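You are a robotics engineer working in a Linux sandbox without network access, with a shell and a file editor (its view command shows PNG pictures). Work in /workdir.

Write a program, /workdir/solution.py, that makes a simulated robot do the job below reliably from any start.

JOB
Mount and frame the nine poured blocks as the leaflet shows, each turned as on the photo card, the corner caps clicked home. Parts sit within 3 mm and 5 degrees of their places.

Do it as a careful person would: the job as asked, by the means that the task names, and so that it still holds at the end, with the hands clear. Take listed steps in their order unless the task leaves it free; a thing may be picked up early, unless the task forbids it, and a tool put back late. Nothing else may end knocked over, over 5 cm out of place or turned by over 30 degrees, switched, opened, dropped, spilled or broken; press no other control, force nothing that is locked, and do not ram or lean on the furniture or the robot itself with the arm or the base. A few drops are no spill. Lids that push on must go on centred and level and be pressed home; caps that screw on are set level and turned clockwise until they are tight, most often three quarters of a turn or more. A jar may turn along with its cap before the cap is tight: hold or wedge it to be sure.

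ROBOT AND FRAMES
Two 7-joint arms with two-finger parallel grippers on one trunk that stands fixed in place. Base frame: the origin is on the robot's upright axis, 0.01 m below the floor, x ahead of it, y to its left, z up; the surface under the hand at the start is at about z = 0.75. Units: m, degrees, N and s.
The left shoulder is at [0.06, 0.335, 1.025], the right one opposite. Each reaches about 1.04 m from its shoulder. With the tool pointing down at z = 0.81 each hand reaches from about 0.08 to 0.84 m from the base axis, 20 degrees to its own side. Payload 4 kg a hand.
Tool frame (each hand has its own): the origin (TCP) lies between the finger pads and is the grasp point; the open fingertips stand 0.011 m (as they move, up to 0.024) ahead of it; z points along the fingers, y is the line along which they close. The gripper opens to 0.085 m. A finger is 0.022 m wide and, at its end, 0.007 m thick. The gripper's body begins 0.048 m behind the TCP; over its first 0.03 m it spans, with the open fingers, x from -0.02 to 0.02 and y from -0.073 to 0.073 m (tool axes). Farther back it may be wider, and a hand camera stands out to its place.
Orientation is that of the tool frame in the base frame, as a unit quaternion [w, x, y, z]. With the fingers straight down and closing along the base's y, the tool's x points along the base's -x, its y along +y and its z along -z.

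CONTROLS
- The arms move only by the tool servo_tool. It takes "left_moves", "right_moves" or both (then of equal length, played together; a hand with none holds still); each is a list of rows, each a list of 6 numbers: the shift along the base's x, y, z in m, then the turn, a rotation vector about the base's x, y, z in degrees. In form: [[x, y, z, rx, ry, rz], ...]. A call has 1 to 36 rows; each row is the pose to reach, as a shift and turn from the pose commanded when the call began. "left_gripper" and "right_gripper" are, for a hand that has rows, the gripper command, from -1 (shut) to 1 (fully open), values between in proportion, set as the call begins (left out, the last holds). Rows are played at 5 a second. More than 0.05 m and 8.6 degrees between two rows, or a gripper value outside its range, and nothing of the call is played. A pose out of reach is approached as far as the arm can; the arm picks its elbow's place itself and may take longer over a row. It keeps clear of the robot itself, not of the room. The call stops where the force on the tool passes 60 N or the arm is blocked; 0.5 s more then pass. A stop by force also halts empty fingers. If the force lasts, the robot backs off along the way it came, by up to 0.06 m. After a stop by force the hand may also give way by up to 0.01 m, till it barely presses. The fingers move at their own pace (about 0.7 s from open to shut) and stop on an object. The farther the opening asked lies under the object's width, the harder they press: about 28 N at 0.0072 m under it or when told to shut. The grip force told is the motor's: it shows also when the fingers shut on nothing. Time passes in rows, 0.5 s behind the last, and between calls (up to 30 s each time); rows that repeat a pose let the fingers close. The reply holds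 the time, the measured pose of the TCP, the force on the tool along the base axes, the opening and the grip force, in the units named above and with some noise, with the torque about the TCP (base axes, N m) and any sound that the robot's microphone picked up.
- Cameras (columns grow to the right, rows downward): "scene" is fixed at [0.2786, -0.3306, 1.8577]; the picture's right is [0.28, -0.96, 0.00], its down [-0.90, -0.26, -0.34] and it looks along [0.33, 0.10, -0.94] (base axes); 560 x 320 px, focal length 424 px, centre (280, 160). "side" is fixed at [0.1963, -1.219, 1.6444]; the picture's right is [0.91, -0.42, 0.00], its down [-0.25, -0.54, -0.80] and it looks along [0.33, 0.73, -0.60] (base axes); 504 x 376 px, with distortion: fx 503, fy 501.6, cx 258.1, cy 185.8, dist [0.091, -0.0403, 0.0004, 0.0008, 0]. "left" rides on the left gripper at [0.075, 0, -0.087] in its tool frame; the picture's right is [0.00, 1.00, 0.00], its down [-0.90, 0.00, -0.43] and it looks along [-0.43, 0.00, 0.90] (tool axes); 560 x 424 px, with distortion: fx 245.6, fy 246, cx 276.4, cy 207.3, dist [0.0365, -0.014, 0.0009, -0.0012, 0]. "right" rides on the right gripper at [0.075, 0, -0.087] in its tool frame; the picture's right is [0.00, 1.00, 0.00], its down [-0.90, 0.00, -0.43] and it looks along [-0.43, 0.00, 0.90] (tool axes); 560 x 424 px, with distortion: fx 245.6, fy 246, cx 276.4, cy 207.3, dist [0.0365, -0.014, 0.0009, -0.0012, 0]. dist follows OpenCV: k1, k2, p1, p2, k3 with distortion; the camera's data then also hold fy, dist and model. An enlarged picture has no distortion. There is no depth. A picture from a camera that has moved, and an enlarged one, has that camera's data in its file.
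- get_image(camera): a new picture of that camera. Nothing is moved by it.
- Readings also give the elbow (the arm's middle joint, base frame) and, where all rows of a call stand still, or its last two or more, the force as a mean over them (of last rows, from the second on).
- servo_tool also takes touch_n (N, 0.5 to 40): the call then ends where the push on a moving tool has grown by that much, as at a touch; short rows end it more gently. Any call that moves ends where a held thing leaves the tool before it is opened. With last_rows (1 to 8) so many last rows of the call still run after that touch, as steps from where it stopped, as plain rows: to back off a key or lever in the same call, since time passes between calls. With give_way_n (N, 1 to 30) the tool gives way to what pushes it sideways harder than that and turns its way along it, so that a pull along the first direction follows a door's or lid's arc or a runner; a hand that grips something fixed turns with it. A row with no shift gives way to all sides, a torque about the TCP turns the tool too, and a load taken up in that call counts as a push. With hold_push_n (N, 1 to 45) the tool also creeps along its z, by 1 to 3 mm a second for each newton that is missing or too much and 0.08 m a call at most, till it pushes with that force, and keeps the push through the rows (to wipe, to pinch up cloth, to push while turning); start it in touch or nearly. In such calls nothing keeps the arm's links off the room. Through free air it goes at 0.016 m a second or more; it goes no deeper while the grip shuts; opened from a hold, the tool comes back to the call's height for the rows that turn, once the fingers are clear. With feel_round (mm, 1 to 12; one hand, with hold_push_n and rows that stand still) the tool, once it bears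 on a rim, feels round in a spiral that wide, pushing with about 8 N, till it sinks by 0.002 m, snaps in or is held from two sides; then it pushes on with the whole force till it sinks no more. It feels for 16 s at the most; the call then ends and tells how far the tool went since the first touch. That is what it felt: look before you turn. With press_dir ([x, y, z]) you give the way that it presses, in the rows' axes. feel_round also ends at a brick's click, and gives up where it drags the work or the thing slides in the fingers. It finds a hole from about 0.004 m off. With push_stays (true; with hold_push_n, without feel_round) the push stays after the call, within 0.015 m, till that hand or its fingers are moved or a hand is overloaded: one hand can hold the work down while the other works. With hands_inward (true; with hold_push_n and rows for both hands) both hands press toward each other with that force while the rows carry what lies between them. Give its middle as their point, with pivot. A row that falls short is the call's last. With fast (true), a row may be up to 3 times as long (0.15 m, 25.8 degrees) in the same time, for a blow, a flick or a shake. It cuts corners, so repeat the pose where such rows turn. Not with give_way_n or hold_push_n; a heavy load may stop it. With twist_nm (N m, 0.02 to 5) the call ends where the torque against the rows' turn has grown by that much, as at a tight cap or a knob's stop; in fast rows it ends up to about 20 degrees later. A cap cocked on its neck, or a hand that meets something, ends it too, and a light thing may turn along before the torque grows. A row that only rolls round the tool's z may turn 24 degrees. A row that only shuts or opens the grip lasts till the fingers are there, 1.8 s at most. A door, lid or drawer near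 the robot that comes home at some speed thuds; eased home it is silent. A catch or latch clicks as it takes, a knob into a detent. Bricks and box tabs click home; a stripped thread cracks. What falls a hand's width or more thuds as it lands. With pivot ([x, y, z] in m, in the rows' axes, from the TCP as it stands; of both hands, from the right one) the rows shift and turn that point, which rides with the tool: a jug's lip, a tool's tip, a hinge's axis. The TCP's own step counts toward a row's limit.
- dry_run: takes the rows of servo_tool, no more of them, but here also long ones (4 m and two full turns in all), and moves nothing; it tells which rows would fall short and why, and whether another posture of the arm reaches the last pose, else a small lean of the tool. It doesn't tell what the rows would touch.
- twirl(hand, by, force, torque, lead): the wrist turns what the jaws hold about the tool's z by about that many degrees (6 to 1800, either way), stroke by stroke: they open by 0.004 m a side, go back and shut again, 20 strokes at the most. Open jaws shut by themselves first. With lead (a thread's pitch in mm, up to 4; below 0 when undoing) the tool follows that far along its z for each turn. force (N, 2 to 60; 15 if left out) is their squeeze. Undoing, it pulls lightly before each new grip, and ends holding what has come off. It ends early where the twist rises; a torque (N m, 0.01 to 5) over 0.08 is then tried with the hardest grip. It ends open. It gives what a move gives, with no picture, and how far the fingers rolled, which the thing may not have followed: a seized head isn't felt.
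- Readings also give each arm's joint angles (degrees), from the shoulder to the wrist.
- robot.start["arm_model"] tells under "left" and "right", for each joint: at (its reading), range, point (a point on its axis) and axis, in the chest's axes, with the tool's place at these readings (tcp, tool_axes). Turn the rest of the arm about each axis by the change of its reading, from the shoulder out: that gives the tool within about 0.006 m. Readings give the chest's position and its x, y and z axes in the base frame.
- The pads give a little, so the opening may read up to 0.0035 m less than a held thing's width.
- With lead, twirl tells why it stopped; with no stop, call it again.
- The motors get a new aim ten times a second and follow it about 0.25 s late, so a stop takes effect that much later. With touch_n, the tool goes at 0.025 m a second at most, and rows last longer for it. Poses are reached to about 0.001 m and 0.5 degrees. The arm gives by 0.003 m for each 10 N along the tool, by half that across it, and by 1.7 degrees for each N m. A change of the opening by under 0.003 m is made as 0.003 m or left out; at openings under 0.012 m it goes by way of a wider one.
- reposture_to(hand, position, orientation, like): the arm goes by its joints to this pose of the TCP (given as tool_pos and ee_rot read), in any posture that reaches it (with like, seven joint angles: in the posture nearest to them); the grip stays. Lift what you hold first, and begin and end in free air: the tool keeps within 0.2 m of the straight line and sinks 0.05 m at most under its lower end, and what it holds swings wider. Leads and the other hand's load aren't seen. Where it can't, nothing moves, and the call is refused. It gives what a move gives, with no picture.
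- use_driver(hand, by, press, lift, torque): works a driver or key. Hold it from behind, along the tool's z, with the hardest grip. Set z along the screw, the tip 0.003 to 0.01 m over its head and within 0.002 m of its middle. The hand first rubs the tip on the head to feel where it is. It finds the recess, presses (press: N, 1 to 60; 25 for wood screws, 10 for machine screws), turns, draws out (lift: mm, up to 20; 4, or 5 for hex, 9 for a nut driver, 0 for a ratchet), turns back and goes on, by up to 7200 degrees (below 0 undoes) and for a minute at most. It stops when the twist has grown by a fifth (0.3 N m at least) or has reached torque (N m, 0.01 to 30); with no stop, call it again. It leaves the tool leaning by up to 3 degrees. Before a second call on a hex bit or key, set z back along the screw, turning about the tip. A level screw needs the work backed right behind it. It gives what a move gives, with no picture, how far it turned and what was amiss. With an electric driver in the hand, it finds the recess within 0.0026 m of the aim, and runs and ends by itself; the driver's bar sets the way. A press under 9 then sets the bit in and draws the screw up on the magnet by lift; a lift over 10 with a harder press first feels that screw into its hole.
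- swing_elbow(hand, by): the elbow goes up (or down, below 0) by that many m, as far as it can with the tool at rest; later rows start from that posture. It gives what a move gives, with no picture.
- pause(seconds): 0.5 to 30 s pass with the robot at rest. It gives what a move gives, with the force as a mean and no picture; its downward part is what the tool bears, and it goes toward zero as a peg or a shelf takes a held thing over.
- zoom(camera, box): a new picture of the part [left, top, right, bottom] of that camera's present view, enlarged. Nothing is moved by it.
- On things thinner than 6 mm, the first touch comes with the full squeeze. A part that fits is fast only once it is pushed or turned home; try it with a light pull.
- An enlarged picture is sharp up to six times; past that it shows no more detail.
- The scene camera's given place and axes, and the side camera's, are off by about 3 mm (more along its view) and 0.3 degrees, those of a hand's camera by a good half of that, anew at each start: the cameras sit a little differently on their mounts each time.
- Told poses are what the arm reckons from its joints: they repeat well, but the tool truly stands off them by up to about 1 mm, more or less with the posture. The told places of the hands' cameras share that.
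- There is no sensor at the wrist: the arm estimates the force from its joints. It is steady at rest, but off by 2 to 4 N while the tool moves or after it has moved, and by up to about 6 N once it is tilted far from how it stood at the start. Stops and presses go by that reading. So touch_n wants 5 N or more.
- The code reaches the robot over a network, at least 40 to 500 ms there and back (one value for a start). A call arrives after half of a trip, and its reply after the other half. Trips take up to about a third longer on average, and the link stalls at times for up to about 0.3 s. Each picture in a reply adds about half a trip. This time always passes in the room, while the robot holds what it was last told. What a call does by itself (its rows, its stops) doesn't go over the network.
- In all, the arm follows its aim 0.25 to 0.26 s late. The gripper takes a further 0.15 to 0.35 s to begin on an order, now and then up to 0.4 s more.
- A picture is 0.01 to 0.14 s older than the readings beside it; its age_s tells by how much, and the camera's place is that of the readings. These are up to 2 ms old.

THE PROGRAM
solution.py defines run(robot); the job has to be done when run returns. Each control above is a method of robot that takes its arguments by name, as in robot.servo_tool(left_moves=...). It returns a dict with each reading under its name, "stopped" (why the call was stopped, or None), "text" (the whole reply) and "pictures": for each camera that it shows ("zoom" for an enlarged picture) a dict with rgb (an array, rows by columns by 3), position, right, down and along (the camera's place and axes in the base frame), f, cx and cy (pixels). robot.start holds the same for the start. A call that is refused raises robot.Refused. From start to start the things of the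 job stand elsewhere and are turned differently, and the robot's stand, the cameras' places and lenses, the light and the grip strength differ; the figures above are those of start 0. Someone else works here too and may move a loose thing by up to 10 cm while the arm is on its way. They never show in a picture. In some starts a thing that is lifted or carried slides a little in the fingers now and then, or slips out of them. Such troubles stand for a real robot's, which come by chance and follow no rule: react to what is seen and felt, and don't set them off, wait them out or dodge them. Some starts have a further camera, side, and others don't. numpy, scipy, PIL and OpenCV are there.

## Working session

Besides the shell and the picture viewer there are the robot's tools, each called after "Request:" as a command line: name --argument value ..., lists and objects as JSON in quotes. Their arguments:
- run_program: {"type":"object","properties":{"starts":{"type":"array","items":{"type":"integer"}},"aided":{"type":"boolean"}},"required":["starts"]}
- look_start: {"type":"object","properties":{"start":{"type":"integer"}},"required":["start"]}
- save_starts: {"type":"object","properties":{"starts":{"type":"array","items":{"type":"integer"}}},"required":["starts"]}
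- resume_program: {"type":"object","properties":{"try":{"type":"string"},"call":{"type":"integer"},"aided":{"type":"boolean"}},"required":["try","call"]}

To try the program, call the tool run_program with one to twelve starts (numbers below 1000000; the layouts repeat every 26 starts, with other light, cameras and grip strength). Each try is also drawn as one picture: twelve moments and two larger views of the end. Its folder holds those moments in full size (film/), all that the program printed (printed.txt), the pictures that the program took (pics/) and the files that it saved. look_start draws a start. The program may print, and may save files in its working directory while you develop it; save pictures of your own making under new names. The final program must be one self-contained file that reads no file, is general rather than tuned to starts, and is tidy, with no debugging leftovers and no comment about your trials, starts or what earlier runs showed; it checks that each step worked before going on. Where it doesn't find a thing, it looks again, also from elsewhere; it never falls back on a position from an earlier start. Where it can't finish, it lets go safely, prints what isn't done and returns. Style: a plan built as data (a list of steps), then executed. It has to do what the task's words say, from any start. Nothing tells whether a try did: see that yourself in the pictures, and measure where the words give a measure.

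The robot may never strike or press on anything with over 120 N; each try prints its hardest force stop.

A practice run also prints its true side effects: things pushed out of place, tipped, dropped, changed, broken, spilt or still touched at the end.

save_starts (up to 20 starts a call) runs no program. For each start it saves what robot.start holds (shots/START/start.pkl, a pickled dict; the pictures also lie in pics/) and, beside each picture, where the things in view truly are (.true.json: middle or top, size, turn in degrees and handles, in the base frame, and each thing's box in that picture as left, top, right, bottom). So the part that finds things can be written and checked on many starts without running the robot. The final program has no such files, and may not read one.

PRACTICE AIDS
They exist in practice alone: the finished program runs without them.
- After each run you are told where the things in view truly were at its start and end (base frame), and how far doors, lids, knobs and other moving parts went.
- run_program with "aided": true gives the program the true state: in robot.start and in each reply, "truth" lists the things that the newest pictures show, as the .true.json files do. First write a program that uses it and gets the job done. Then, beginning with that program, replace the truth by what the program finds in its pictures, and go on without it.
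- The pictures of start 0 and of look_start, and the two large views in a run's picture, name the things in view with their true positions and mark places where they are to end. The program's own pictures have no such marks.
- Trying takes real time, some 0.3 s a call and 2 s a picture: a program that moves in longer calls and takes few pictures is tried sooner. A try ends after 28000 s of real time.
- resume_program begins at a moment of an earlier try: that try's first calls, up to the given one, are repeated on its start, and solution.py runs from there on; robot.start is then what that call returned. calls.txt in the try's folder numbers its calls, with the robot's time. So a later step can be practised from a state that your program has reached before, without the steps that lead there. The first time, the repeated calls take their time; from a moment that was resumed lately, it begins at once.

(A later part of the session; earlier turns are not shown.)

Request:
run_program --starts '[208,209,210,211,212,213,214,215,216,217,218,219]'

```text
start 208: the program ran to its end; ended at 1198 s after 556 calls; force stops 0; side effects: none; picture: runs/027_start208/film.png
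truly, at the start (base frame, m): backing board middle [0.519, -0.177, 0.764], turned 86.0 degrees; purple poured block middle [0.61, -0.53, 0.755], turned -1.0 degrees; pink poured block middle [0.773, -0.561, 0.755], turned 131.0 degrees; red poured block middle [0.476, -0.534, 0.755], turned 49.0 degrees; blue poured block middle [0.795, -0.428, 0.755], turned -161.0 degrees; white poured block middle [0.692, -0.442, 0.755], turned 78.0 degrees; orange poured block middle [0.737, -0.143, 0.755], turned -115.0 degrees; teal poured block middle [0.567, -0.446, 0.755], turned -105.0 degrees; green poured block middle [0.783, -0.241, 0.755], turned 161.0 degrees; yellow poured block middle [0.434, -0.349, 0.755], turned -166.0 degrees; long frame rail middle [0.64, 0.013, 0.753], turned 176.0 degrees; short frame rail middle [0.673, 0.052, 0.753], turned -1.0 degrees; long frame rail middle [0.698, 0.101, 0.753], turned -8.0 degrees; short frame rail middle [0.801, 0.169, 0.753], turned 3.0 degrees; corner cap middle [0.568, 0.303, 0.752], turned 42.0 degrees; corner cap middle [0.767, 0.293, 0.752], turned 167.0 degrees
truly, at the end (base frame, m): backing board middle [0.519, -0.177, 0.764], turned 86.0 degrees; purple poured block middle [0.465, -0.236, 0.766], turned 87.0 degrees; pink poured block middle [0.469, -0.174, 0.766], turned 86.0 degrees; red poured block middle [0.472, -0.112, 0.766], turned 86.0 degrees; blue poured block middle [0.526, -0.24, 0.766], turned 87.0 degrees; white poured block middle [0.53, -0.178, 0.766], turned 87.0 degrees; orange poured block middle [0.534, -0.117, 0.766], turned 86.0 degrees; teal poured block middle [0.589, -0.244, 0.766], turned 87.0 degrees; green poured block middle [0.593, -0.181, 0.766], turned 87.0 degrees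; yellow poured block middle [0.597, -0.12, 0.766], turned 87.0 degrees; long frame rail middle [0.538, -0.07, 0.768], turned 177.0 degrees; short frame rail middle [0.412, -0.171, 0.768], turned -94.0 degrees; long frame rail middle [0.524, -0.286, 0.768], turned 177.0 degrees; short frame rail middle [0.649, -0.185, 0.768], turned -94.0 degrees; corner cap middle [0.642, -0.293, 0.781], turned -51.0 degrees; corner cap middle [0.675, 0.137, 0.752], turned 21.0 degrees
lipped out of the fingers
 187 middle right block: it slipped out of the fingers
 506 bottom right cap: it slipped out of the fingers
 513 bottom right cap: it lies another way round
 516 bottom right cap: it lies another way round
 519 bottom right cap: it lies another way round
 522 bottom right cap: it lies another way round
 525 bottom right cap: it lies another way round
 528 bottom right cap: it lies another way round
 531 bottom right cap: it lies another way round
 534 bottom right cap: it lies another way round
 537 bottom right cap: it lies another way round
 540 bottom right cap: it lies another way round
 543 bottom right cap: it lies another way round
 546 bottom right cap: it lies another way round
 549 bottom right cap: it lies another way round
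 552 bottom right cap: it lies another way round
 555 bottom right cap: it lies another way round
 556 Not done: bottom right cap

start 209: the program ran to its end; ended at 998 s after 478 calls; force stops 0; side effects: none; picture: runs/027_start209/film.png
truly, at the start (base frame, m): backing board middle [0.55, -0.131, 0.752], turned -93.0 degrees; purple poured block middle [0.555, -0.443, 0.743], turned -97.0 degrees; pink poured block middle [0.626, -0.511, 0.743], turned -177.0 degrees; red poured block middle [0.489, -0.318, 0.743], turned 74.0 degrees; blue poured block middle [0.645, -0.398, 0.743], turned -171.0 degrees; white poured block middle [0.354, -0.447, 0.743], turned 173.0 degrees; orange poured block middle [0.591, -0.317, 0.743], turned -118.0 degrees; teal poured block middle [0.607, -0.584, 0.743], turned -75.0 degrees; green poured block middle [0.733, -0.321, 0.743], turned 159.0 degrees; yellow poured block middle [0.497, -0.549, 0.743], turned -146.0 degrees; long frame rail middle [0.53, 0.049, 0.741], turned -170.0 degrees; short frame rail middle [0.547, 0.139, 0.741], turned -173.0 degrees; long frame rail middle [0.484, 0.32, 0.741], turned 168.0 degrees; short frame rail middle [0.615, 0.212, 0.741], turned -11.0 degrees; corner cap middle [0.305, 0.077, 0.74], turned -98.0 degrees; corner cap middle [0.756, 0.059, 0.74], turned -101.0 degrees
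truly, at the end (base frame, m): backing board middle [0.551, -0.132, 0.752], turned -93.0 degrees; purple poured block middle [0.604, -0.072, 0.754], turned -93.0 degrees; pink poured block middle [0.602, -0.133, 0.754], turned -93.0 degrees; red poured block middle [0.598, -0.196, 0.754], turned -93.0 degrees; blue poured block middle [0.541, -0.07, 0.754], turned -93.0 degrees; white poured block middle [0.54, -0.13, 0.754], turned -93.0 degrees; orange poured block middle [0.536, -0.193, 0.754], turned -93.0 degrees; teal poured block middle [0.481, -0.066, 0.754], turned -93.0 degrees; green poured block middle [0.477, -0.127, 0.754], turned -93.0 degrees; yellow poured block middle [0.475, -0.19, 0.754], turned -93.0 degrees; long frame rail middle [0.545, -0.023, 0.756], turned 177.0 degrees; short frame rail middle [0.657, -0.136, 0.756], turned -93.0 degrees; long frame rail middle [0.533, -0.239, 0.756], turned -3.0 degrees; short frame rail middle [0.421, -0.125, 0.756], turned -93.0 degrees; corner cap middle [0.652, -0.244, 0.769], turned -148.0 degrees; corner cap middle [0.416, -0.233, 0.769], turned 5.0 degrees
 478 The picture is mounted and framed.

start 210: the program ran to its end; ended at 1247 s after 506 calls; force stops 0; side effects: none; picture: runs/027_start210/film.png
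truly, at the start (base frame, m): backing board middle [0.679, -0.014, 0.749], turned -87.0 degrees; purple poured block middle [0.687, -0.359, 0.74], turned -179.0 degrees; pink poured block middle [0.839, -0.405, 0.74], turned 22.0 degrees; red poured block middle [0.61, -0.367, 0.74], turned -73.0 degrees; blue poured block middle [0.77, -0.215, 0.74], turned -171.0 degrees; white poured block middle [0.674, -0.189, 0.74], turned 28.0 degrees; orange poured block middle [0.666, -0.474, 0.74], turned -80.0 degrees; teal poured block middle [0.761, -0.38, 0.74], turned 39.0 degrees; green poured block middle [0.458, -0.323, 0.74], turned 68.0 degrees; yellow poured block middle [0.481, -0.166, 0.74], turned 88.0 degrees; long frame rail middle [0.624, 0.149, 0.738], turned 6.0 degrees; short frame rail middle [0.659, 0.193, 0.738], turned 5.0 degrees; long frame rail middle [0.786, 0.289, 0.738], turned -167.0 degrees; short frame rail middle [0.79, 0.463, 0.738], turned -163.0 degrees; corner cap middle [0.596, 0.399, 0.737], turned 40.0 degrees; corner cap middle [0.803, 0.21, 0.737], turned 97.0 degrees
truly, at the end (base frame, m): backing board middle [0.656, -0.014, 0.749], turned -87.0 degrees; purple poured block middle [0.704, 0.051, 0.751], turned -87.0 degrees; pink poured block middle [0.706, -0.011, 0.751], turned -87.0 degrees; red poured block middle [0.711, -0.074, 0.751], turned -87.0 degrees; blue poured block middle [0.641, 0.046, 0.751], turned -87.0 degrees; white poured block middle [0.645, -0.015, 0.751], turned -87.0 degrees; orange poured block middle [0.647, -0.076, 0.751], turned -87.0 degrees; teal poured block middle [0.579, 0.043, 0.751], turned -87.0 degrees; green poured block middle [0.582, -0.019, 0.751], turned -87.0 degrees; yellow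 poured block middle [0.586, -0.08, 0.751], turned -87.0 degrees; long frame rail middle [0.638, 0.093, 0.753], turned 3.0 degrees; short frame rail middle [0.763, -0.008, 0.753], turned -87.0 degrees; long frame rail middle [0.651, -0.123, 0.753], turned -177.0 degrees; short frame rail middle [0.526, -0.022, 0.753], turned 93.0 degrees; corner cap middle [0.533, -0.13, 0.766], turned -10.0 degrees; corner cap middle [0.756, 0.099, 0.766], turned 89.0 degrees
 506 The picture is mounted and framed.

start 211: the program ran to its end; ended at 1011 s after 476 calls; force stops 1, the hardest at 60 N; side effects: none; picture: runs/027_start211/film.png
truly, at the start (base frame, m): backing board middle [0.632, -0.131, 0.754], turned -92.0 degrees; purple poured block middle [0.672, -0.43, 0.745], turned 111.0 degrees; pink poured block middle [0.639, -0.564, 0.745], turned -82.0 degrees; red poured block middle [0.381, -0.247, 0.745], turned -57.0 degrees; blue poured block middle [0.716, -0.521, 0.745], turned 8.0 degrees; white poured block middle [0.555, -0.542, 0.745], turned -4.0 degrees; orange poured block middle [0.616, -0.325, 0.745], turned -170.0 degrees; teal poured block middle [0.485, -0.491, 0.745], turned -61.0 degrees; green poured block middle [0.695, -0.338, 0.745], turned 21.0 degrees; yellow poured block middle [0.49, -0.368, 0.745], turned -75.0 degrees; long frame rail middle [0.669, 0.035, 0.743], turned -12.0 degrees; short frame rail middle [0.532, 0.297, 0.743], turned 11.0 degrees; long frame rail middle [0.688, 0.116, 0.743], turned 180.0 degrees; short frame rail middle [0.609, 0.204, 0.743], turned -6.0 degrees; corner cap middle [0.407, 0.048, 0.742], turned -99.0 degrees; corner cap middle [0.401, -0.089, 0.742], turned 126.0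 degrees
truly, at the end (base frame, m): backing board middle [0.634, -0.132, 0.754], turned -92.0 degrees; purple poured block middle [0.687, -0.071, 0.756], turned -92.0 degrees; pink poured block middle [0.685, -0.134, 0.756], turned -92.0 degrees; red poured block middle [0.682, -0.196, 0.756], turned -92.0 degrees; blue poured block middle [0.624, -0.07, 0.756], turned -92.0 degrees; white poured block middle [0.622, -0.132, 0.756], turned -92.0 degrees; orange poured block middle [0.62, -0.192, 0.756], turned -92.0 degrees; teal poured block middle [0.563, -0.067, 0.756], turned -92.0 degrees; green poured block middle [0.561, -0.129, 0.756], turned -92.0 degrees; yellow poured block middle [0.558, -0.191, 0.756], turned -92.0 degrees; long frame rail middle [0.626, -0.023, 0.758], turned -2.0 degrees; short frame rail middle [0.504, -0.127, 0.758], turned -92.0 degrees; long frame rail middle [0.618, -0.239, 0.758], turned -2.0 degrees; short frame rail middle [0.741, -0.136, 0.758], turned 88.0 degrees; corner cap middle [0.736, -0.243, 0.772], turned -133.0 degrees; corner cap middle [0.744, -0.028, 0.772], turned 93.0 degrees
 476 The picture is mounted and framed.

start 212: the program ran to its end; ended at 1197 s after 520 calls; force stops 0; side effects: none; picture: runs/027_start212/film.png
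truly, at the start (base frame, m): backing board middle [0.638, -0.033, 0.764], turned -86.0 degrees; purple poured block middle [0.607, -0.49, 0.755], turned 178.0 degrees; pink poured block middle [0.727, -0.39, 0.755], turned -4.0 degrees; red poured block middle [0.433, -0.235, 0.755], turned 69.0 degrees; blue poured block middle [0.703, -0.2, 0.755], turned -119.0 degrees; white poured block middle [0.565, -0.356, 0.755], turned 85.0 degrees; orange poured block middle [0.599, -0.224, 0.755], turned -98.0 degrees; teal poured block middle [0.685, -0.298, 0.755], turned 57.0 degrees; green poured block middle [0.654, -0.415, 0.755], turned 100.0 degrees; yellow poured block middle [0.526, -0.226, 0.755], turned -82.0 degrees; long frame rail middle [0.409, -0.031, 0.753], turned -90.0 degrees; short frame rail middle [0.613, 0.2, 0.753], turned -10.0 degrees; long frame rail middle [0.76, 0.447, 0.753], turned -89.0 degrees; short frame rail middle [0.595, 0.287, 0.753], turned 16.0 degrees; corner cap middle [0.507, 0.367, 0.752], turned 83.0 degrees; corner cap middle [0.542, 0.132, 0.752], turned 18.0 degrees
truly, at the end (base frame, m): backing board middle [0.577, -0.045, 0.764], turned -85.0 degrees; purple poured block middle [0.623, 0.022, 0.766], turned -85.0 degrees; pink poured block middle [0.628, -0.041, 0.766], turned -85.0 degrees; red poured block middle [0.633, -0.103, 0.766], turned -85.0 degrees; blue poured block middle [0.56, 0.015, 0.766], turned -85.0 degrees; white poured block middle [0.567, -0.045, 0.766], turned -85.0 degrees; orange poured block middle [0.571, -0.107, 0.766], turned -85.0 degrees; teal poured block middle [0.499, 0.011, 0.766], turned -85.0 degrees; green poured block middle [0.505, -0.05, 0.766], turned -85.0 degrees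; yellow poured block middle [0.51, -0.112, 0.766], turned -85.0 degrees; long frame rail middle [0.575, -0.153, 0.768], turned 5.0 degrees; short frame rail middle [0.684, -0.036, 0.768], turned -85.0 degrees; long frame rail middle [0.557, 0.062, 0.768], turned 5.0 degrees; short frame rail middle [0.449, -0.055, 0.768], turned -85.0 degrees; corner cap middle [0.439, 0.052, 0.781], turned 45.0 degrees; corner cap middle [0.675, 0.072, 0.781], turned 22.0 degrees
  62 calibrate the right camera: the board isn't where it was
 520 The picture is mounted and framed.

start 213: the program ran to its end; ended at 987 s after 527 calls; force stops 0; side effects: none; picture: runs/027_start213/film.png
truly, at the start (base frame, m): backing board middle [0.558, 0.013, 0.751], turned 87.0 degrees; purple poured block middle [0.602, -0.176, 0.742], turned -129.0 degrees; pink poured block middle [0.619, -0.274, 0.742], turned -116.0 degrees; red poured block middle [0.759, -0.106, 0.742], turned 76.0 degrees; blue poured block middle [0.73, -0.285, 0.742], turned 31.0 degrees; white poured block middle [0.443, -0.29, 0.742], turned -117.0 degrees; orange poured block middle [0.471, -0.376, 0.742], turned -72.0 degrees; teal poured block middle [0.618, -0.408, 0.742], turned 6.0 degrees; green poured block middle [0.701, -0.198, 0.742], turned 74.0 degrees; yellow poured block middle [0.518, -0.198, 0.742], turned -63.0 degrees; long frame rail middle [0.6, 0.154, 0.74], turned -4.0 degrees; short frame rail middle [0.681, 0.201, 0.74], turned -3.0 degrees; long frame rail middle [0.788, 0.448, 0.74], turned 12.0 degrees; short frame rail middle [0.423, 0.359, 0.74], turned -80.0 degrees; corner cap middle [0.653, 0.251, 0.739], turned 152.0 degrees; corner cap middle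 [0.944, 0.358, 0.739], turned -127.0 degrees
truly, at the end (base frame, m): backing board middle [0.558, 0.013, 0.751], turned 87.0 degrees; purple poured block middle [0.505, -0.046, 0.753], turned 87.0 degrees; pink poured block middle [0.508, 0.015, 0.753], turned 87.0 degrees; red poured block middle [0.511, 0.078, 0.753], turned 86.0 degrees; blue poured block middle [0.567, -0.049, 0.753], turned 87.0 degrees; white poured block middle [0.569, 0.012, 0.753], turned 87.0 degrees; orange poured block middle [0.574, 0.074, 0.753], turned 87.0 degrees; teal poured block middle [0.629, -0.053, 0.753], turned 87.0 degrees; green poured block middle [0.632, 0.01, 0.753], turned 87.0 degrees; yellow poured block middle [0.636, 0.071, 0.753], turned 87.0 degrees; long frame rail middle [0.564, -0.096, 0.755], turned -3.0 degrees; short frame rail middle [0.452, 0.019, 0.755], turned -93.0 degrees; long frame rail middle [0.576, 0.12, 0.755], turned -3.0 degrees; short frame rail middle [0.688, 0.006, 0.755], turned -93.0 degrees; corner cap middle [0.458, 0.127, 0.768], turned 130.0 degrees; corner cap middle [0.694, 0.114, 0.768], turned 151.0 degrees
 376 bottom rail: it doesn't go in
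 527 The picture is mounted and framed.

start 214: the program ran to its end; ended at 1134 s after 506 calls; force stops 0; side effects: none; picture: runs/027_start214/film.png
truly, at the start (base frame, m): backing board middle [0.603, 0.035, 0.761], turned -86.0 degrees; purple poured block middle [0.55, -0.386, 0.752], turned 18.0 degrees; pink poured block middle [0.656, -0.29, 0.752], turned -37.0 degrees; red poured block middle [0.485, -0.172, 0.752], turned -31.0 degrees; blue poured block middle [0.748, -0.334, 0.752], turned -156.0 degrees; white poured block middle [0.432, -0.274, 0.752], turned -134.0 degrees; orange poured block middle [0.697, -0.17, 0.752], turned -86.0 degrees; teal poured block middle [0.781, -0.217, 0.752], turned -32.0 degrees; green poured block middle [0.643, -0.435, 0.752], turned 15.0 degrees; yellow poured block middle [0.623, -0.192, 0.752], turned -26.0 degrees; long frame rail middle [0.634, 0.201, 0.75], turned 3.0 degrees; short frame rail middle [0.675, 0.247, 0.75], turned 3.0 degrees; long frame rail middle [0.644, 0.311, 0.75], turned 5.0 degrees; short frame rail middle [0.775, 0.395, 0.75], turned 0.0 degrees; corner cap middle [0.629, 0.482, 0.749], turned 88.0 degrees; corner cap middle [0.835, 0.328, 0.749], turned -161.0 degrees
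truly, at the end (base frame, m): backing board middle [0.604, 0.035, 0.761], turned -86.0 degrees; purple poured block middle [0.65, 0.1, 0.763], turned -86.0 degrees; pink poured block middle [0.655, 0.039, 0.763], turned -86.0 degrees; red poured block middle [0.659, -0.023, 0.763], turned -86.0 degrees; blue poured block middle [0.588, 0.095, 0.763], turned -86.0 degrees; white poured block middle [0.593, 0.034, 0.763], turned -86.0 degrees; orange poured block middle [0.597, -0.027, 0.763], turned -86.0 degrees; teal poured block middle [0.526, 0.092, 0.763], turned -86.0 degrees; green poured block middle [0.531, 0.03, 0.763], turned -86.0 degrees; yellow poured block middle [0.535, -0.031, 0.763], turned -86.0 degrees; long frame rail middle [0.584, 0.142, 0.765], turned 4.0 degrees; short frame rail middle [0.71, 0.042, 0.765], turned -86.0 degrees; long frame rail middle [0.6, -0.074, 0.765], turned 4.0 degrees; short frame rail middle [0.474, 0.025, 0.765], turned -86.0 degrees; corner cap middle [0.467, 0.133, 0.778], turned 41.0 degrees; corner cap middle [0.718, -0.065, 0.778], turned 178.0 degrees
 506 The picture is mounted and framed.

start 215: the program ran to its end; ended at 1069 s after 481 calls; force stops 0; side effects: none; picture: runs/027_start215/film.png
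truly, at the start (base frame, m): backing board middle [0.65, -0.134, 0.752], turned -83.0 degrees; purple poured block middle [0.648, -0.438, 0.743], turned 13.0 degrees; pink poured block middle [0.761, -0.421, 0.743], turned -117.0 degrees; red poured block middle [0.695, -0.539, 0.743], turned 83.0 degrees; blue poured block middle [0.781, -0.341, 0.743], turned 176.0 degrees; white poured block middle [0.536, -0.579, 0.743], turned -19.0 degrees; orange poured block middle [0.434, -0.422, 0.743], turned -28.0 degrees; teal poured block middle [0.578, -0.417, 0.743], turned -100.0 degrees; green poured block middle [0.792, -0.498, 0.743], turned 109.0 degrees; yellow poured block middle [0.654, -0.354, 0.743], turned -138.0 degrees; long frame rail middle [0.629, 0.046, 0.741], turned 2.0 degrees; short frame rail middle [0.597, 0.156, 0.741], turned -177.0 degrees; long frame rail middle [0.593, 0.1, 0.741], turned 7.0 degrees; short frame rail middle [0.475, 0.199, 0.741], turned -4.0 degrees; corner cap middle [0.693, 0.353, 0.74], turned -69.0 degrees; corner cap middle [0.753, 0.215, 0.74], turned 151.0 degrees
truly, at the end (base frame, m): backing board middle [0.564, -0.133, 0.752], turned -95.0 degrees; purple poured block middle [0.621, -0.076, 0.754], turned -95.0 degrees; pink poured block middle [0.615, -0.138, 0.754], turned -95.0 degrees; red poured block middle [0.608, -0.199, 0.754], turned -95.0 degrees; blue poured block middle [0.558, -0.071, 0.754], turned -96.0 degrees; white poured block middle [0.553, -0.132, 0.754], turned -95.0 degrees; orange poured block middle [0.547, -0.193, 0.754], turned -95.0 degrees; teal poured block middle [0.497, -0.065, 0.754], turned -95.0 degrees; green poured block middle [0.49, -0.126, 0.754], turned -95.0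 degrees; yellow poured block middle [0.485, -0.188, 0.754], turned -95.0 degrees; long frame rail middle [0.563, -0.025, 0.756], turned -5.0 degrees; short frame rail middle [0.67, -0.143, 0.756], turned -95.0 degrees; long frame rail middle [0.543, -0.24, 0.756], turned -5.0 degrees; short frame rail middle [0.434, -0.122, 0.756], turned -95.0 degrees; corner cap middle [0.425, -0.229, 0.77], turned -127.0 degrees; corner cap middle [0.66, -0.251, 0.77], turned 145.0 degrees
  62 calibrate the right camera: the board isn't where it was
 481 The picture is mounted and framed.

start 216: the program ran to its end; ended at 1090 s after 494 calls; force stops 0; side effects: none; picture: runs/027_start216/film.png
truly, at the start (base frame, m): backing board middle [0.663, -0.098, 0.762], turned -91.0 degrees; purple poured block middle [0.575, -0.383, 0.753], turned 1.0 degrees; pink poured block middle [0.537, -0.307, 0.753], turned -3.0 degrees; red poured block middle [0.372, -0.308, 0.753], turned -15.0 degrees; blue poured block middle [0.732, -0.323, 0.753], turned -39.0 degrees; white poured block middle [0.616, -0.303, 0.753], turned -138.0 degrees; orange poured block middle [0.469, -0.344, 0.753], turned 167.0 degrees; teal poured block middle [0.715, -0.475, 0.753], turned -121.0 degrees; green poured block middle [0.432, -0.472, 0.753], turned 61.0 degrees; yellow poured block middle [0.402, -0.088, 0.753], turned -178.0 degrees; long frame rail middle [0.592, 0.089, 0.751], turned -7.0 degrees; short frame rail middle [0.659, 0.125, 0.751], turned -4.0 degrees; long frame rail middle [0.786, 0.373, 0.751], turned 43.0 degrees; short frame rail middle [0.782, 0.212, 0.751], turned -167.0 degrees; corner cap middle [0.597, 0.179, 0.75], turned -160.0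 degrees; corner cap middle [0.454, 0.254, 0.75], turned -99.0 degrees
truly, at the end (base frame, m): backing board middle [0.664, -0.098, 0.762], turned -91.0 degrees; purple poured block middle [0.715, -0.035, 0.764], turned -91.0 degrees; pink poured block middle [0.714, -0.098, 0.764], turned -90.0 degrees; red poured block middle [0.714, -0.16, 0.764], turned -91.0 degrees; blue poured block middle [0.653, -0.036, 0.764], turned -91.0 degrees; white poured block middle [0.653, -0.098, 0.764], turned -91.0 degrees; orange poured block middle [0.652, -0.159, 0.764], turned -91.0 degrees; teal poured block middle [0.591, -0.035, 0.764], turned -91.0 degrees; green poured block middle [0.591, -0.097, 0.764], turned -90.0 degrees; yellow poured block middle [0.59, -0.159, 0.764], turned -91.0 degrees; long frame rail middle [0.653, 0.01, 0.766], turned 0.0 degrees; short frame rail middle [0.771, -0.099, 0.766], turned 89.0 degrees; long frame rail middle [0.651, -0.206, 0.766], turned -1.0 degrees; short frame rail middle [0.534, -0.097, 0.766], turned 89.0 degrees; corner cap middle [0.533, -0.205, 0.779], turned -147.0 degrees; corner cap middle [0.535, 0.011, 0.779], turned 61.0 degrees
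 214 bottom middle block: it slipped out of the fingers
 242 bottom right block: it slipped out of the fingers
 494 The picture is mounted and framed.

start 217: the program ran to its end; ended at 1042 s after 464 calls; force stops 0; side effects: none; picture: runs/027_start217/film.png
truly, at the start (base frame, m): backing board middle [0.659, -0.142, 0.751], turned -92.0 degrees; purple poured block middle [0.425, -0.317, 0.742], turned 170.0 degrees; pink poured block middle [0.665, -0.38, 0.742], turned -140.0 degrees; red poured block middle [0.584, -0.307, 0.742], turned -70.0 degrees; blue poured block middle [0.685, -0.615, 0.742], turned 122.0 degrees; white poured block middle [0.57, -0.583, 0.742], turned 39.0 degrees; orange poured block middle [0.506, -0.404, 0.742], turned 123.0 degrees; teal poured block middle [0.664, -0.303, 0.742], turned -155.0 degrees; green poured block middle [0.69, -0.506, 0.742], turned -46.0 degrees; yellow poured block middle [0.781, -0.363, 0.742], turned -2.0 degrees; long frame rail middle [0.659, 0.0, 0.74], turned -3.0 degrees; short frame rail middle [0.638, 0.047, 0.74], turned -7.0 degrees; long frame rail middle [0.66, 0.116, 0.74], turned -1.0 degrees; short frame rail middle [0.613, 0.202, 0.74], turned -176.0 degrees; corner cap middle [0.908, 0.243, 0.739], turned -85.0 degrees; corner cap middle [0.68, 0.339, 0.739], turned -32.0 degrees
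truly, at the end (base frame, m): backing board middle [0.66, -0.143, 0.751], turned -92.0 degrees; purple poured block middle [0.714, -0.083, 0.753], turned -92.0 degrees; pink poured block middle [0.711, -0.145, 0.753], turned -92.0 degrees; red poured block middle [0.709, -0.207, 0.753], turned -92.0 degrees; blue poured block middle [0.651, -0.081, 0.753], turned -93.0 degrees; white poured block middle [0.649, -0.142, 0.753], turned -92.0 degrees; orange poured block middle [0.647, -0.204, 0.753], turned -92.0 degrees; teal poured block middle [0.59, -0.078, 0.753], turned -92.0 degrees; green poured block middle [0.587, -0.14, 0.753], turned -92.0 degrees; yellow poured block middle [0.584, -0.202, 0.753], turned -92.0 degrees; long frame rail middle [0.653, -0.034, 0.755], turned -2.0 degrees; short frame rail middle [0.767, -0.147, 0.755], turned 88.0 degrees; long frame rail middle [0.644, -0.25, 0.755], turned -2.0 degrees; short frame rail middle [0.53, -0.138, 0.755], turned 88.0 degrees; corner cap middle [0.527, -0.246, 0.769], turned -90.0 degrees; corner cap middle [0.535, -0.03, 0.769], turned -75.0 degrees
 464 The picture is mounted and framed.

start 218: the program ran to its end; ended at 1029 s after 517 calls; force stops 0; side effects: none; picture: runs/027_start218/film.png
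truly, at the start (base frame, m): backing board middle [0.67, -0.119, 0.752], turned -85.0 degrees; purple poured block middle [0.818, -0.324, 0.743], turned -139.0 degrees; pink poured block middle [0.788, -0.48, 0.743], turned -72.0 degrees; red poured block middle [0.672, -0.303, 0.743], turned -77.0 degrees; blue poured block middle [0.757, -0.405, 0.743], turned -108.0 degrees; white poured block middle [0.623, -0.391, 0.743], turned 154.0 degrees; orange poured block middle [0.68, -0.515, 0.743], turned -169.0 degrees; teal poured block middle [0.79, -0.569, 0.743], turned 164.0 degrees; green poured block middle [0.485, -0.233, 0.743], turned -119.0 degrees; yellow poured block middle [0.535, -0.514, 0.743], turned 143.0 degrees; long frame rail middle [0.715, 0.04, 0.741], turned 0.0 degrees; short frame rail middle [0.708, 0.084, 0.741], turned 2.0 degrees; long frame rail middle [0.678, 0.12, 0.741], turned 4.0 degrees; short frame rail middle [0.692, 0.294, 0.741], turned -156.0 degrees; corner cap middle [0.805, 0.164, 0.74], turned -120.0 degrees; corner cap middle [0.408, 0.056, 0.74], turned -131.0 degrees
truly, at the end (base frame, m): backing board middle [0.643, -0.135, 0.752], turned -86.0 degrees; purple poured block middle [0.689, -0.07, 0.754], turned -86.0 degrees; pink poured block middle [0.694, -0.131, 0.754], turned -86.0 degrees; red poured block middle [0.698, -0.193, 0.754], turned -86.0 degrees; blue poured block middle [0.627, -0.075, 0.754], turned -86.0 degrees; white poured block middle [0.632, -0.136, 0.754], turned -86.0 degrees; orange poured block middle [0.636, -0.197, 0.754], turned -86.0 degrees; teal poured block middle [0.566, -0.079, 0.754], turned -86.0 degrees; green poured block middle [0.57, -0.14, 0.754], turned -86.0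 degrees; yellow poured block middle [0.575, -0.202, 0.754], turned -86.0 degrees; long frame rail middle [0.624, -0.028, 0.756], turned 4.0 degrees; short frame rail middle [0.749, -0.127, 0.756], turned 94.0 degrees; long frame rail middle [0.64, -0.244, 0.756], turned 4.0 degrees; short frame rail middle [0.514, -0.145, 0.756], turned 94.0 degrees; corner cap middle [0.522, -0.253, 0.769], turned -158.0 degrees; corner cap middle [0.757, -0.235, 0.769], turned -167.0 degrees
  65 calibrate the right camera: the board isn't where it was
 517 The picture is mounted and framed.

start 219: the program ran to its end; ended at 1253 s after 535 calls; force stops 0; side effects: none; picture: runs/027_start219/film.png
truly, at the start (base frame, m): backing board middle [0.667, 0.082, 0.753], turned -82.0 degrees; purple poured block middle [0.636, -0.095, 0.744], turned -7.0 degrees; pink poured block middle [0.855, -0.269, 0.744], turned -64.0 degrees; red poured block middle [0.471, -0.128, 0.744], turned -116.0 degrees; blue poured block middle [0.82, -0.16, 0.744], turned 123.0 degrees; white poured block middle [0.773, -0.284, 0.744], turned 102.0 degrees; orange poured block middle [0.728, -0.097, 0.744], turned 14.0 degrees; teal poured block middle [0.637, -0.311, 0.744], turned 12.0 degrees; green poured block middle [0.667, -0.167, 0.744], turned 123.0 degrees; yellow poured block middle [0.563, -0.14, 0.744], turned 112.0 degrees; long frame rail middle [0.613, 0.236, 0.742], turned 14.0 degrees; short frame rail middle [0.646, 0.307, 0.742], turned 15.0 degrees; long frame rail middle [0.677, 0.363, 0.742], turned 13.0 degrees; short frame rail middle [0.811, 0.511, 0.742], turned -81.0 degrees; corner cap middle [0.469, 0.488, 0.741], turned -28.0 degrees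; corner cap middle [0.53, 0.5, 0.741], turned -173.0 degrees
truly, at the end (base frame, m): backing board middle [0.667, 0.082, 0.753], turned -82.0 degrees; purple poured block middle [0.709, 0.15, 0.755], turned -82.0 degrees; pink poured block middle [0.716, 0.089, 0.755], turned -82.0 degrees; red poured block middle [0.726, 0.027, 0.755], turned -82.0 degrees; blue poured block middle [0.647, 0.141, 0.755], turned -82.0 degrees; white poured block middle [0.656, 0.081, 0.755], turned -82.0 degrees; orange poured block middle [0.664, 0.019, 0.755], turned -82.0 degrees; teal poured block middle [0.586, 0.133, 0.755], turned -82.0 degrees; green poured block middle [0.595, 0.072, 0.755], turned -82.0 degrees; yellow poured block middle [0.603, 0.011, 0.755], turned -82.0 degrees; long frame rail middle [0.642, 0.187, 0.757], turned 8.0 degrees; short frame rail middle [0.773, 0.096, 0.757], turned 98.0 degrees; long frame rail middle [0.67, -0.027, 0.757], turned 8.0 degrees; short frame rail middle [0.538, 0.064, 0.757], turned -82.0 degrees; corner cap middle [0.524, 0.171, 0.771], turned -71.0 degrees; corner cap middle [0.787, -0.011, 0.771], turned 42.0 degrees
 203 middle right block: it slipped out of the fingers
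 436 top right cap: it slipped out of the fingers
 535 The picture is mounted and framed.
```

```bash
cd /workdir && ls && ls runs | tail -20 && wc -l src/*.py && cat lg.sh && cat build.sh
```

```text
build.sh
cal.pkl
chk.py
dev.py
ed.py
ex_base.py
exp1.py
exp2.py
feas.py
geo0.py
geo1.py
inject.py
inject2.py
inject3.py
lg.sh
mkds.py
mkds3.py
mkms.py
mksb.py
mont.py
moved.py
pics
rec.py
replay.py
reseek.py
runs
shots
show.py
slides.py
slips.py
solution.py
src
start0
t1.py
t10.py
t11.py
t12.py
t13.py
t14.py
t15.py
t16.py
t17.py
t18.py
t19.py
t2.py
t20.py
t21.py
t22.py
t23.py
t3.py
t4.py
t5.py
t6.py
t7.py
t8.py
t9.py
t_board.py
t_card.py
t_parts.py
tr.py
025_start160
025_start161
025_start163
025_start164
026_start160
026_start161
026_start163
026_start164
027_start208
027_start209
027_start210
027_start211
027_start212
027_start213
027_start214
027_start215
027_start216
027_start217
027_start218
027_start219
   462 src/p1_base.py
    65 src/p2_card.py
   297 src/p2_parts.py
   142 src/p3_rig.py
   196 src/p4_plan.py
   401 src/p5_bench.py
   584 src/p6_job.py
    54 src/p7_run.py
  2201 total
#!/bin/bash
awk -v a=$2 -v b=$3 '$1>=a && $1<=b' runs/$1/log.txt | grep -v -E "  measure|  exact|${4:-XXXX}" | cut -c1-150 | head -${5:-90}
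#!/bin/bash
cd /workdir
if [ "$1" = final ]; then cat src/p*.py | grep -v '#D$' > solution.py; else cat src/p*.py rec.py > solution.py; fi
python3 -B -c "import solution"
```

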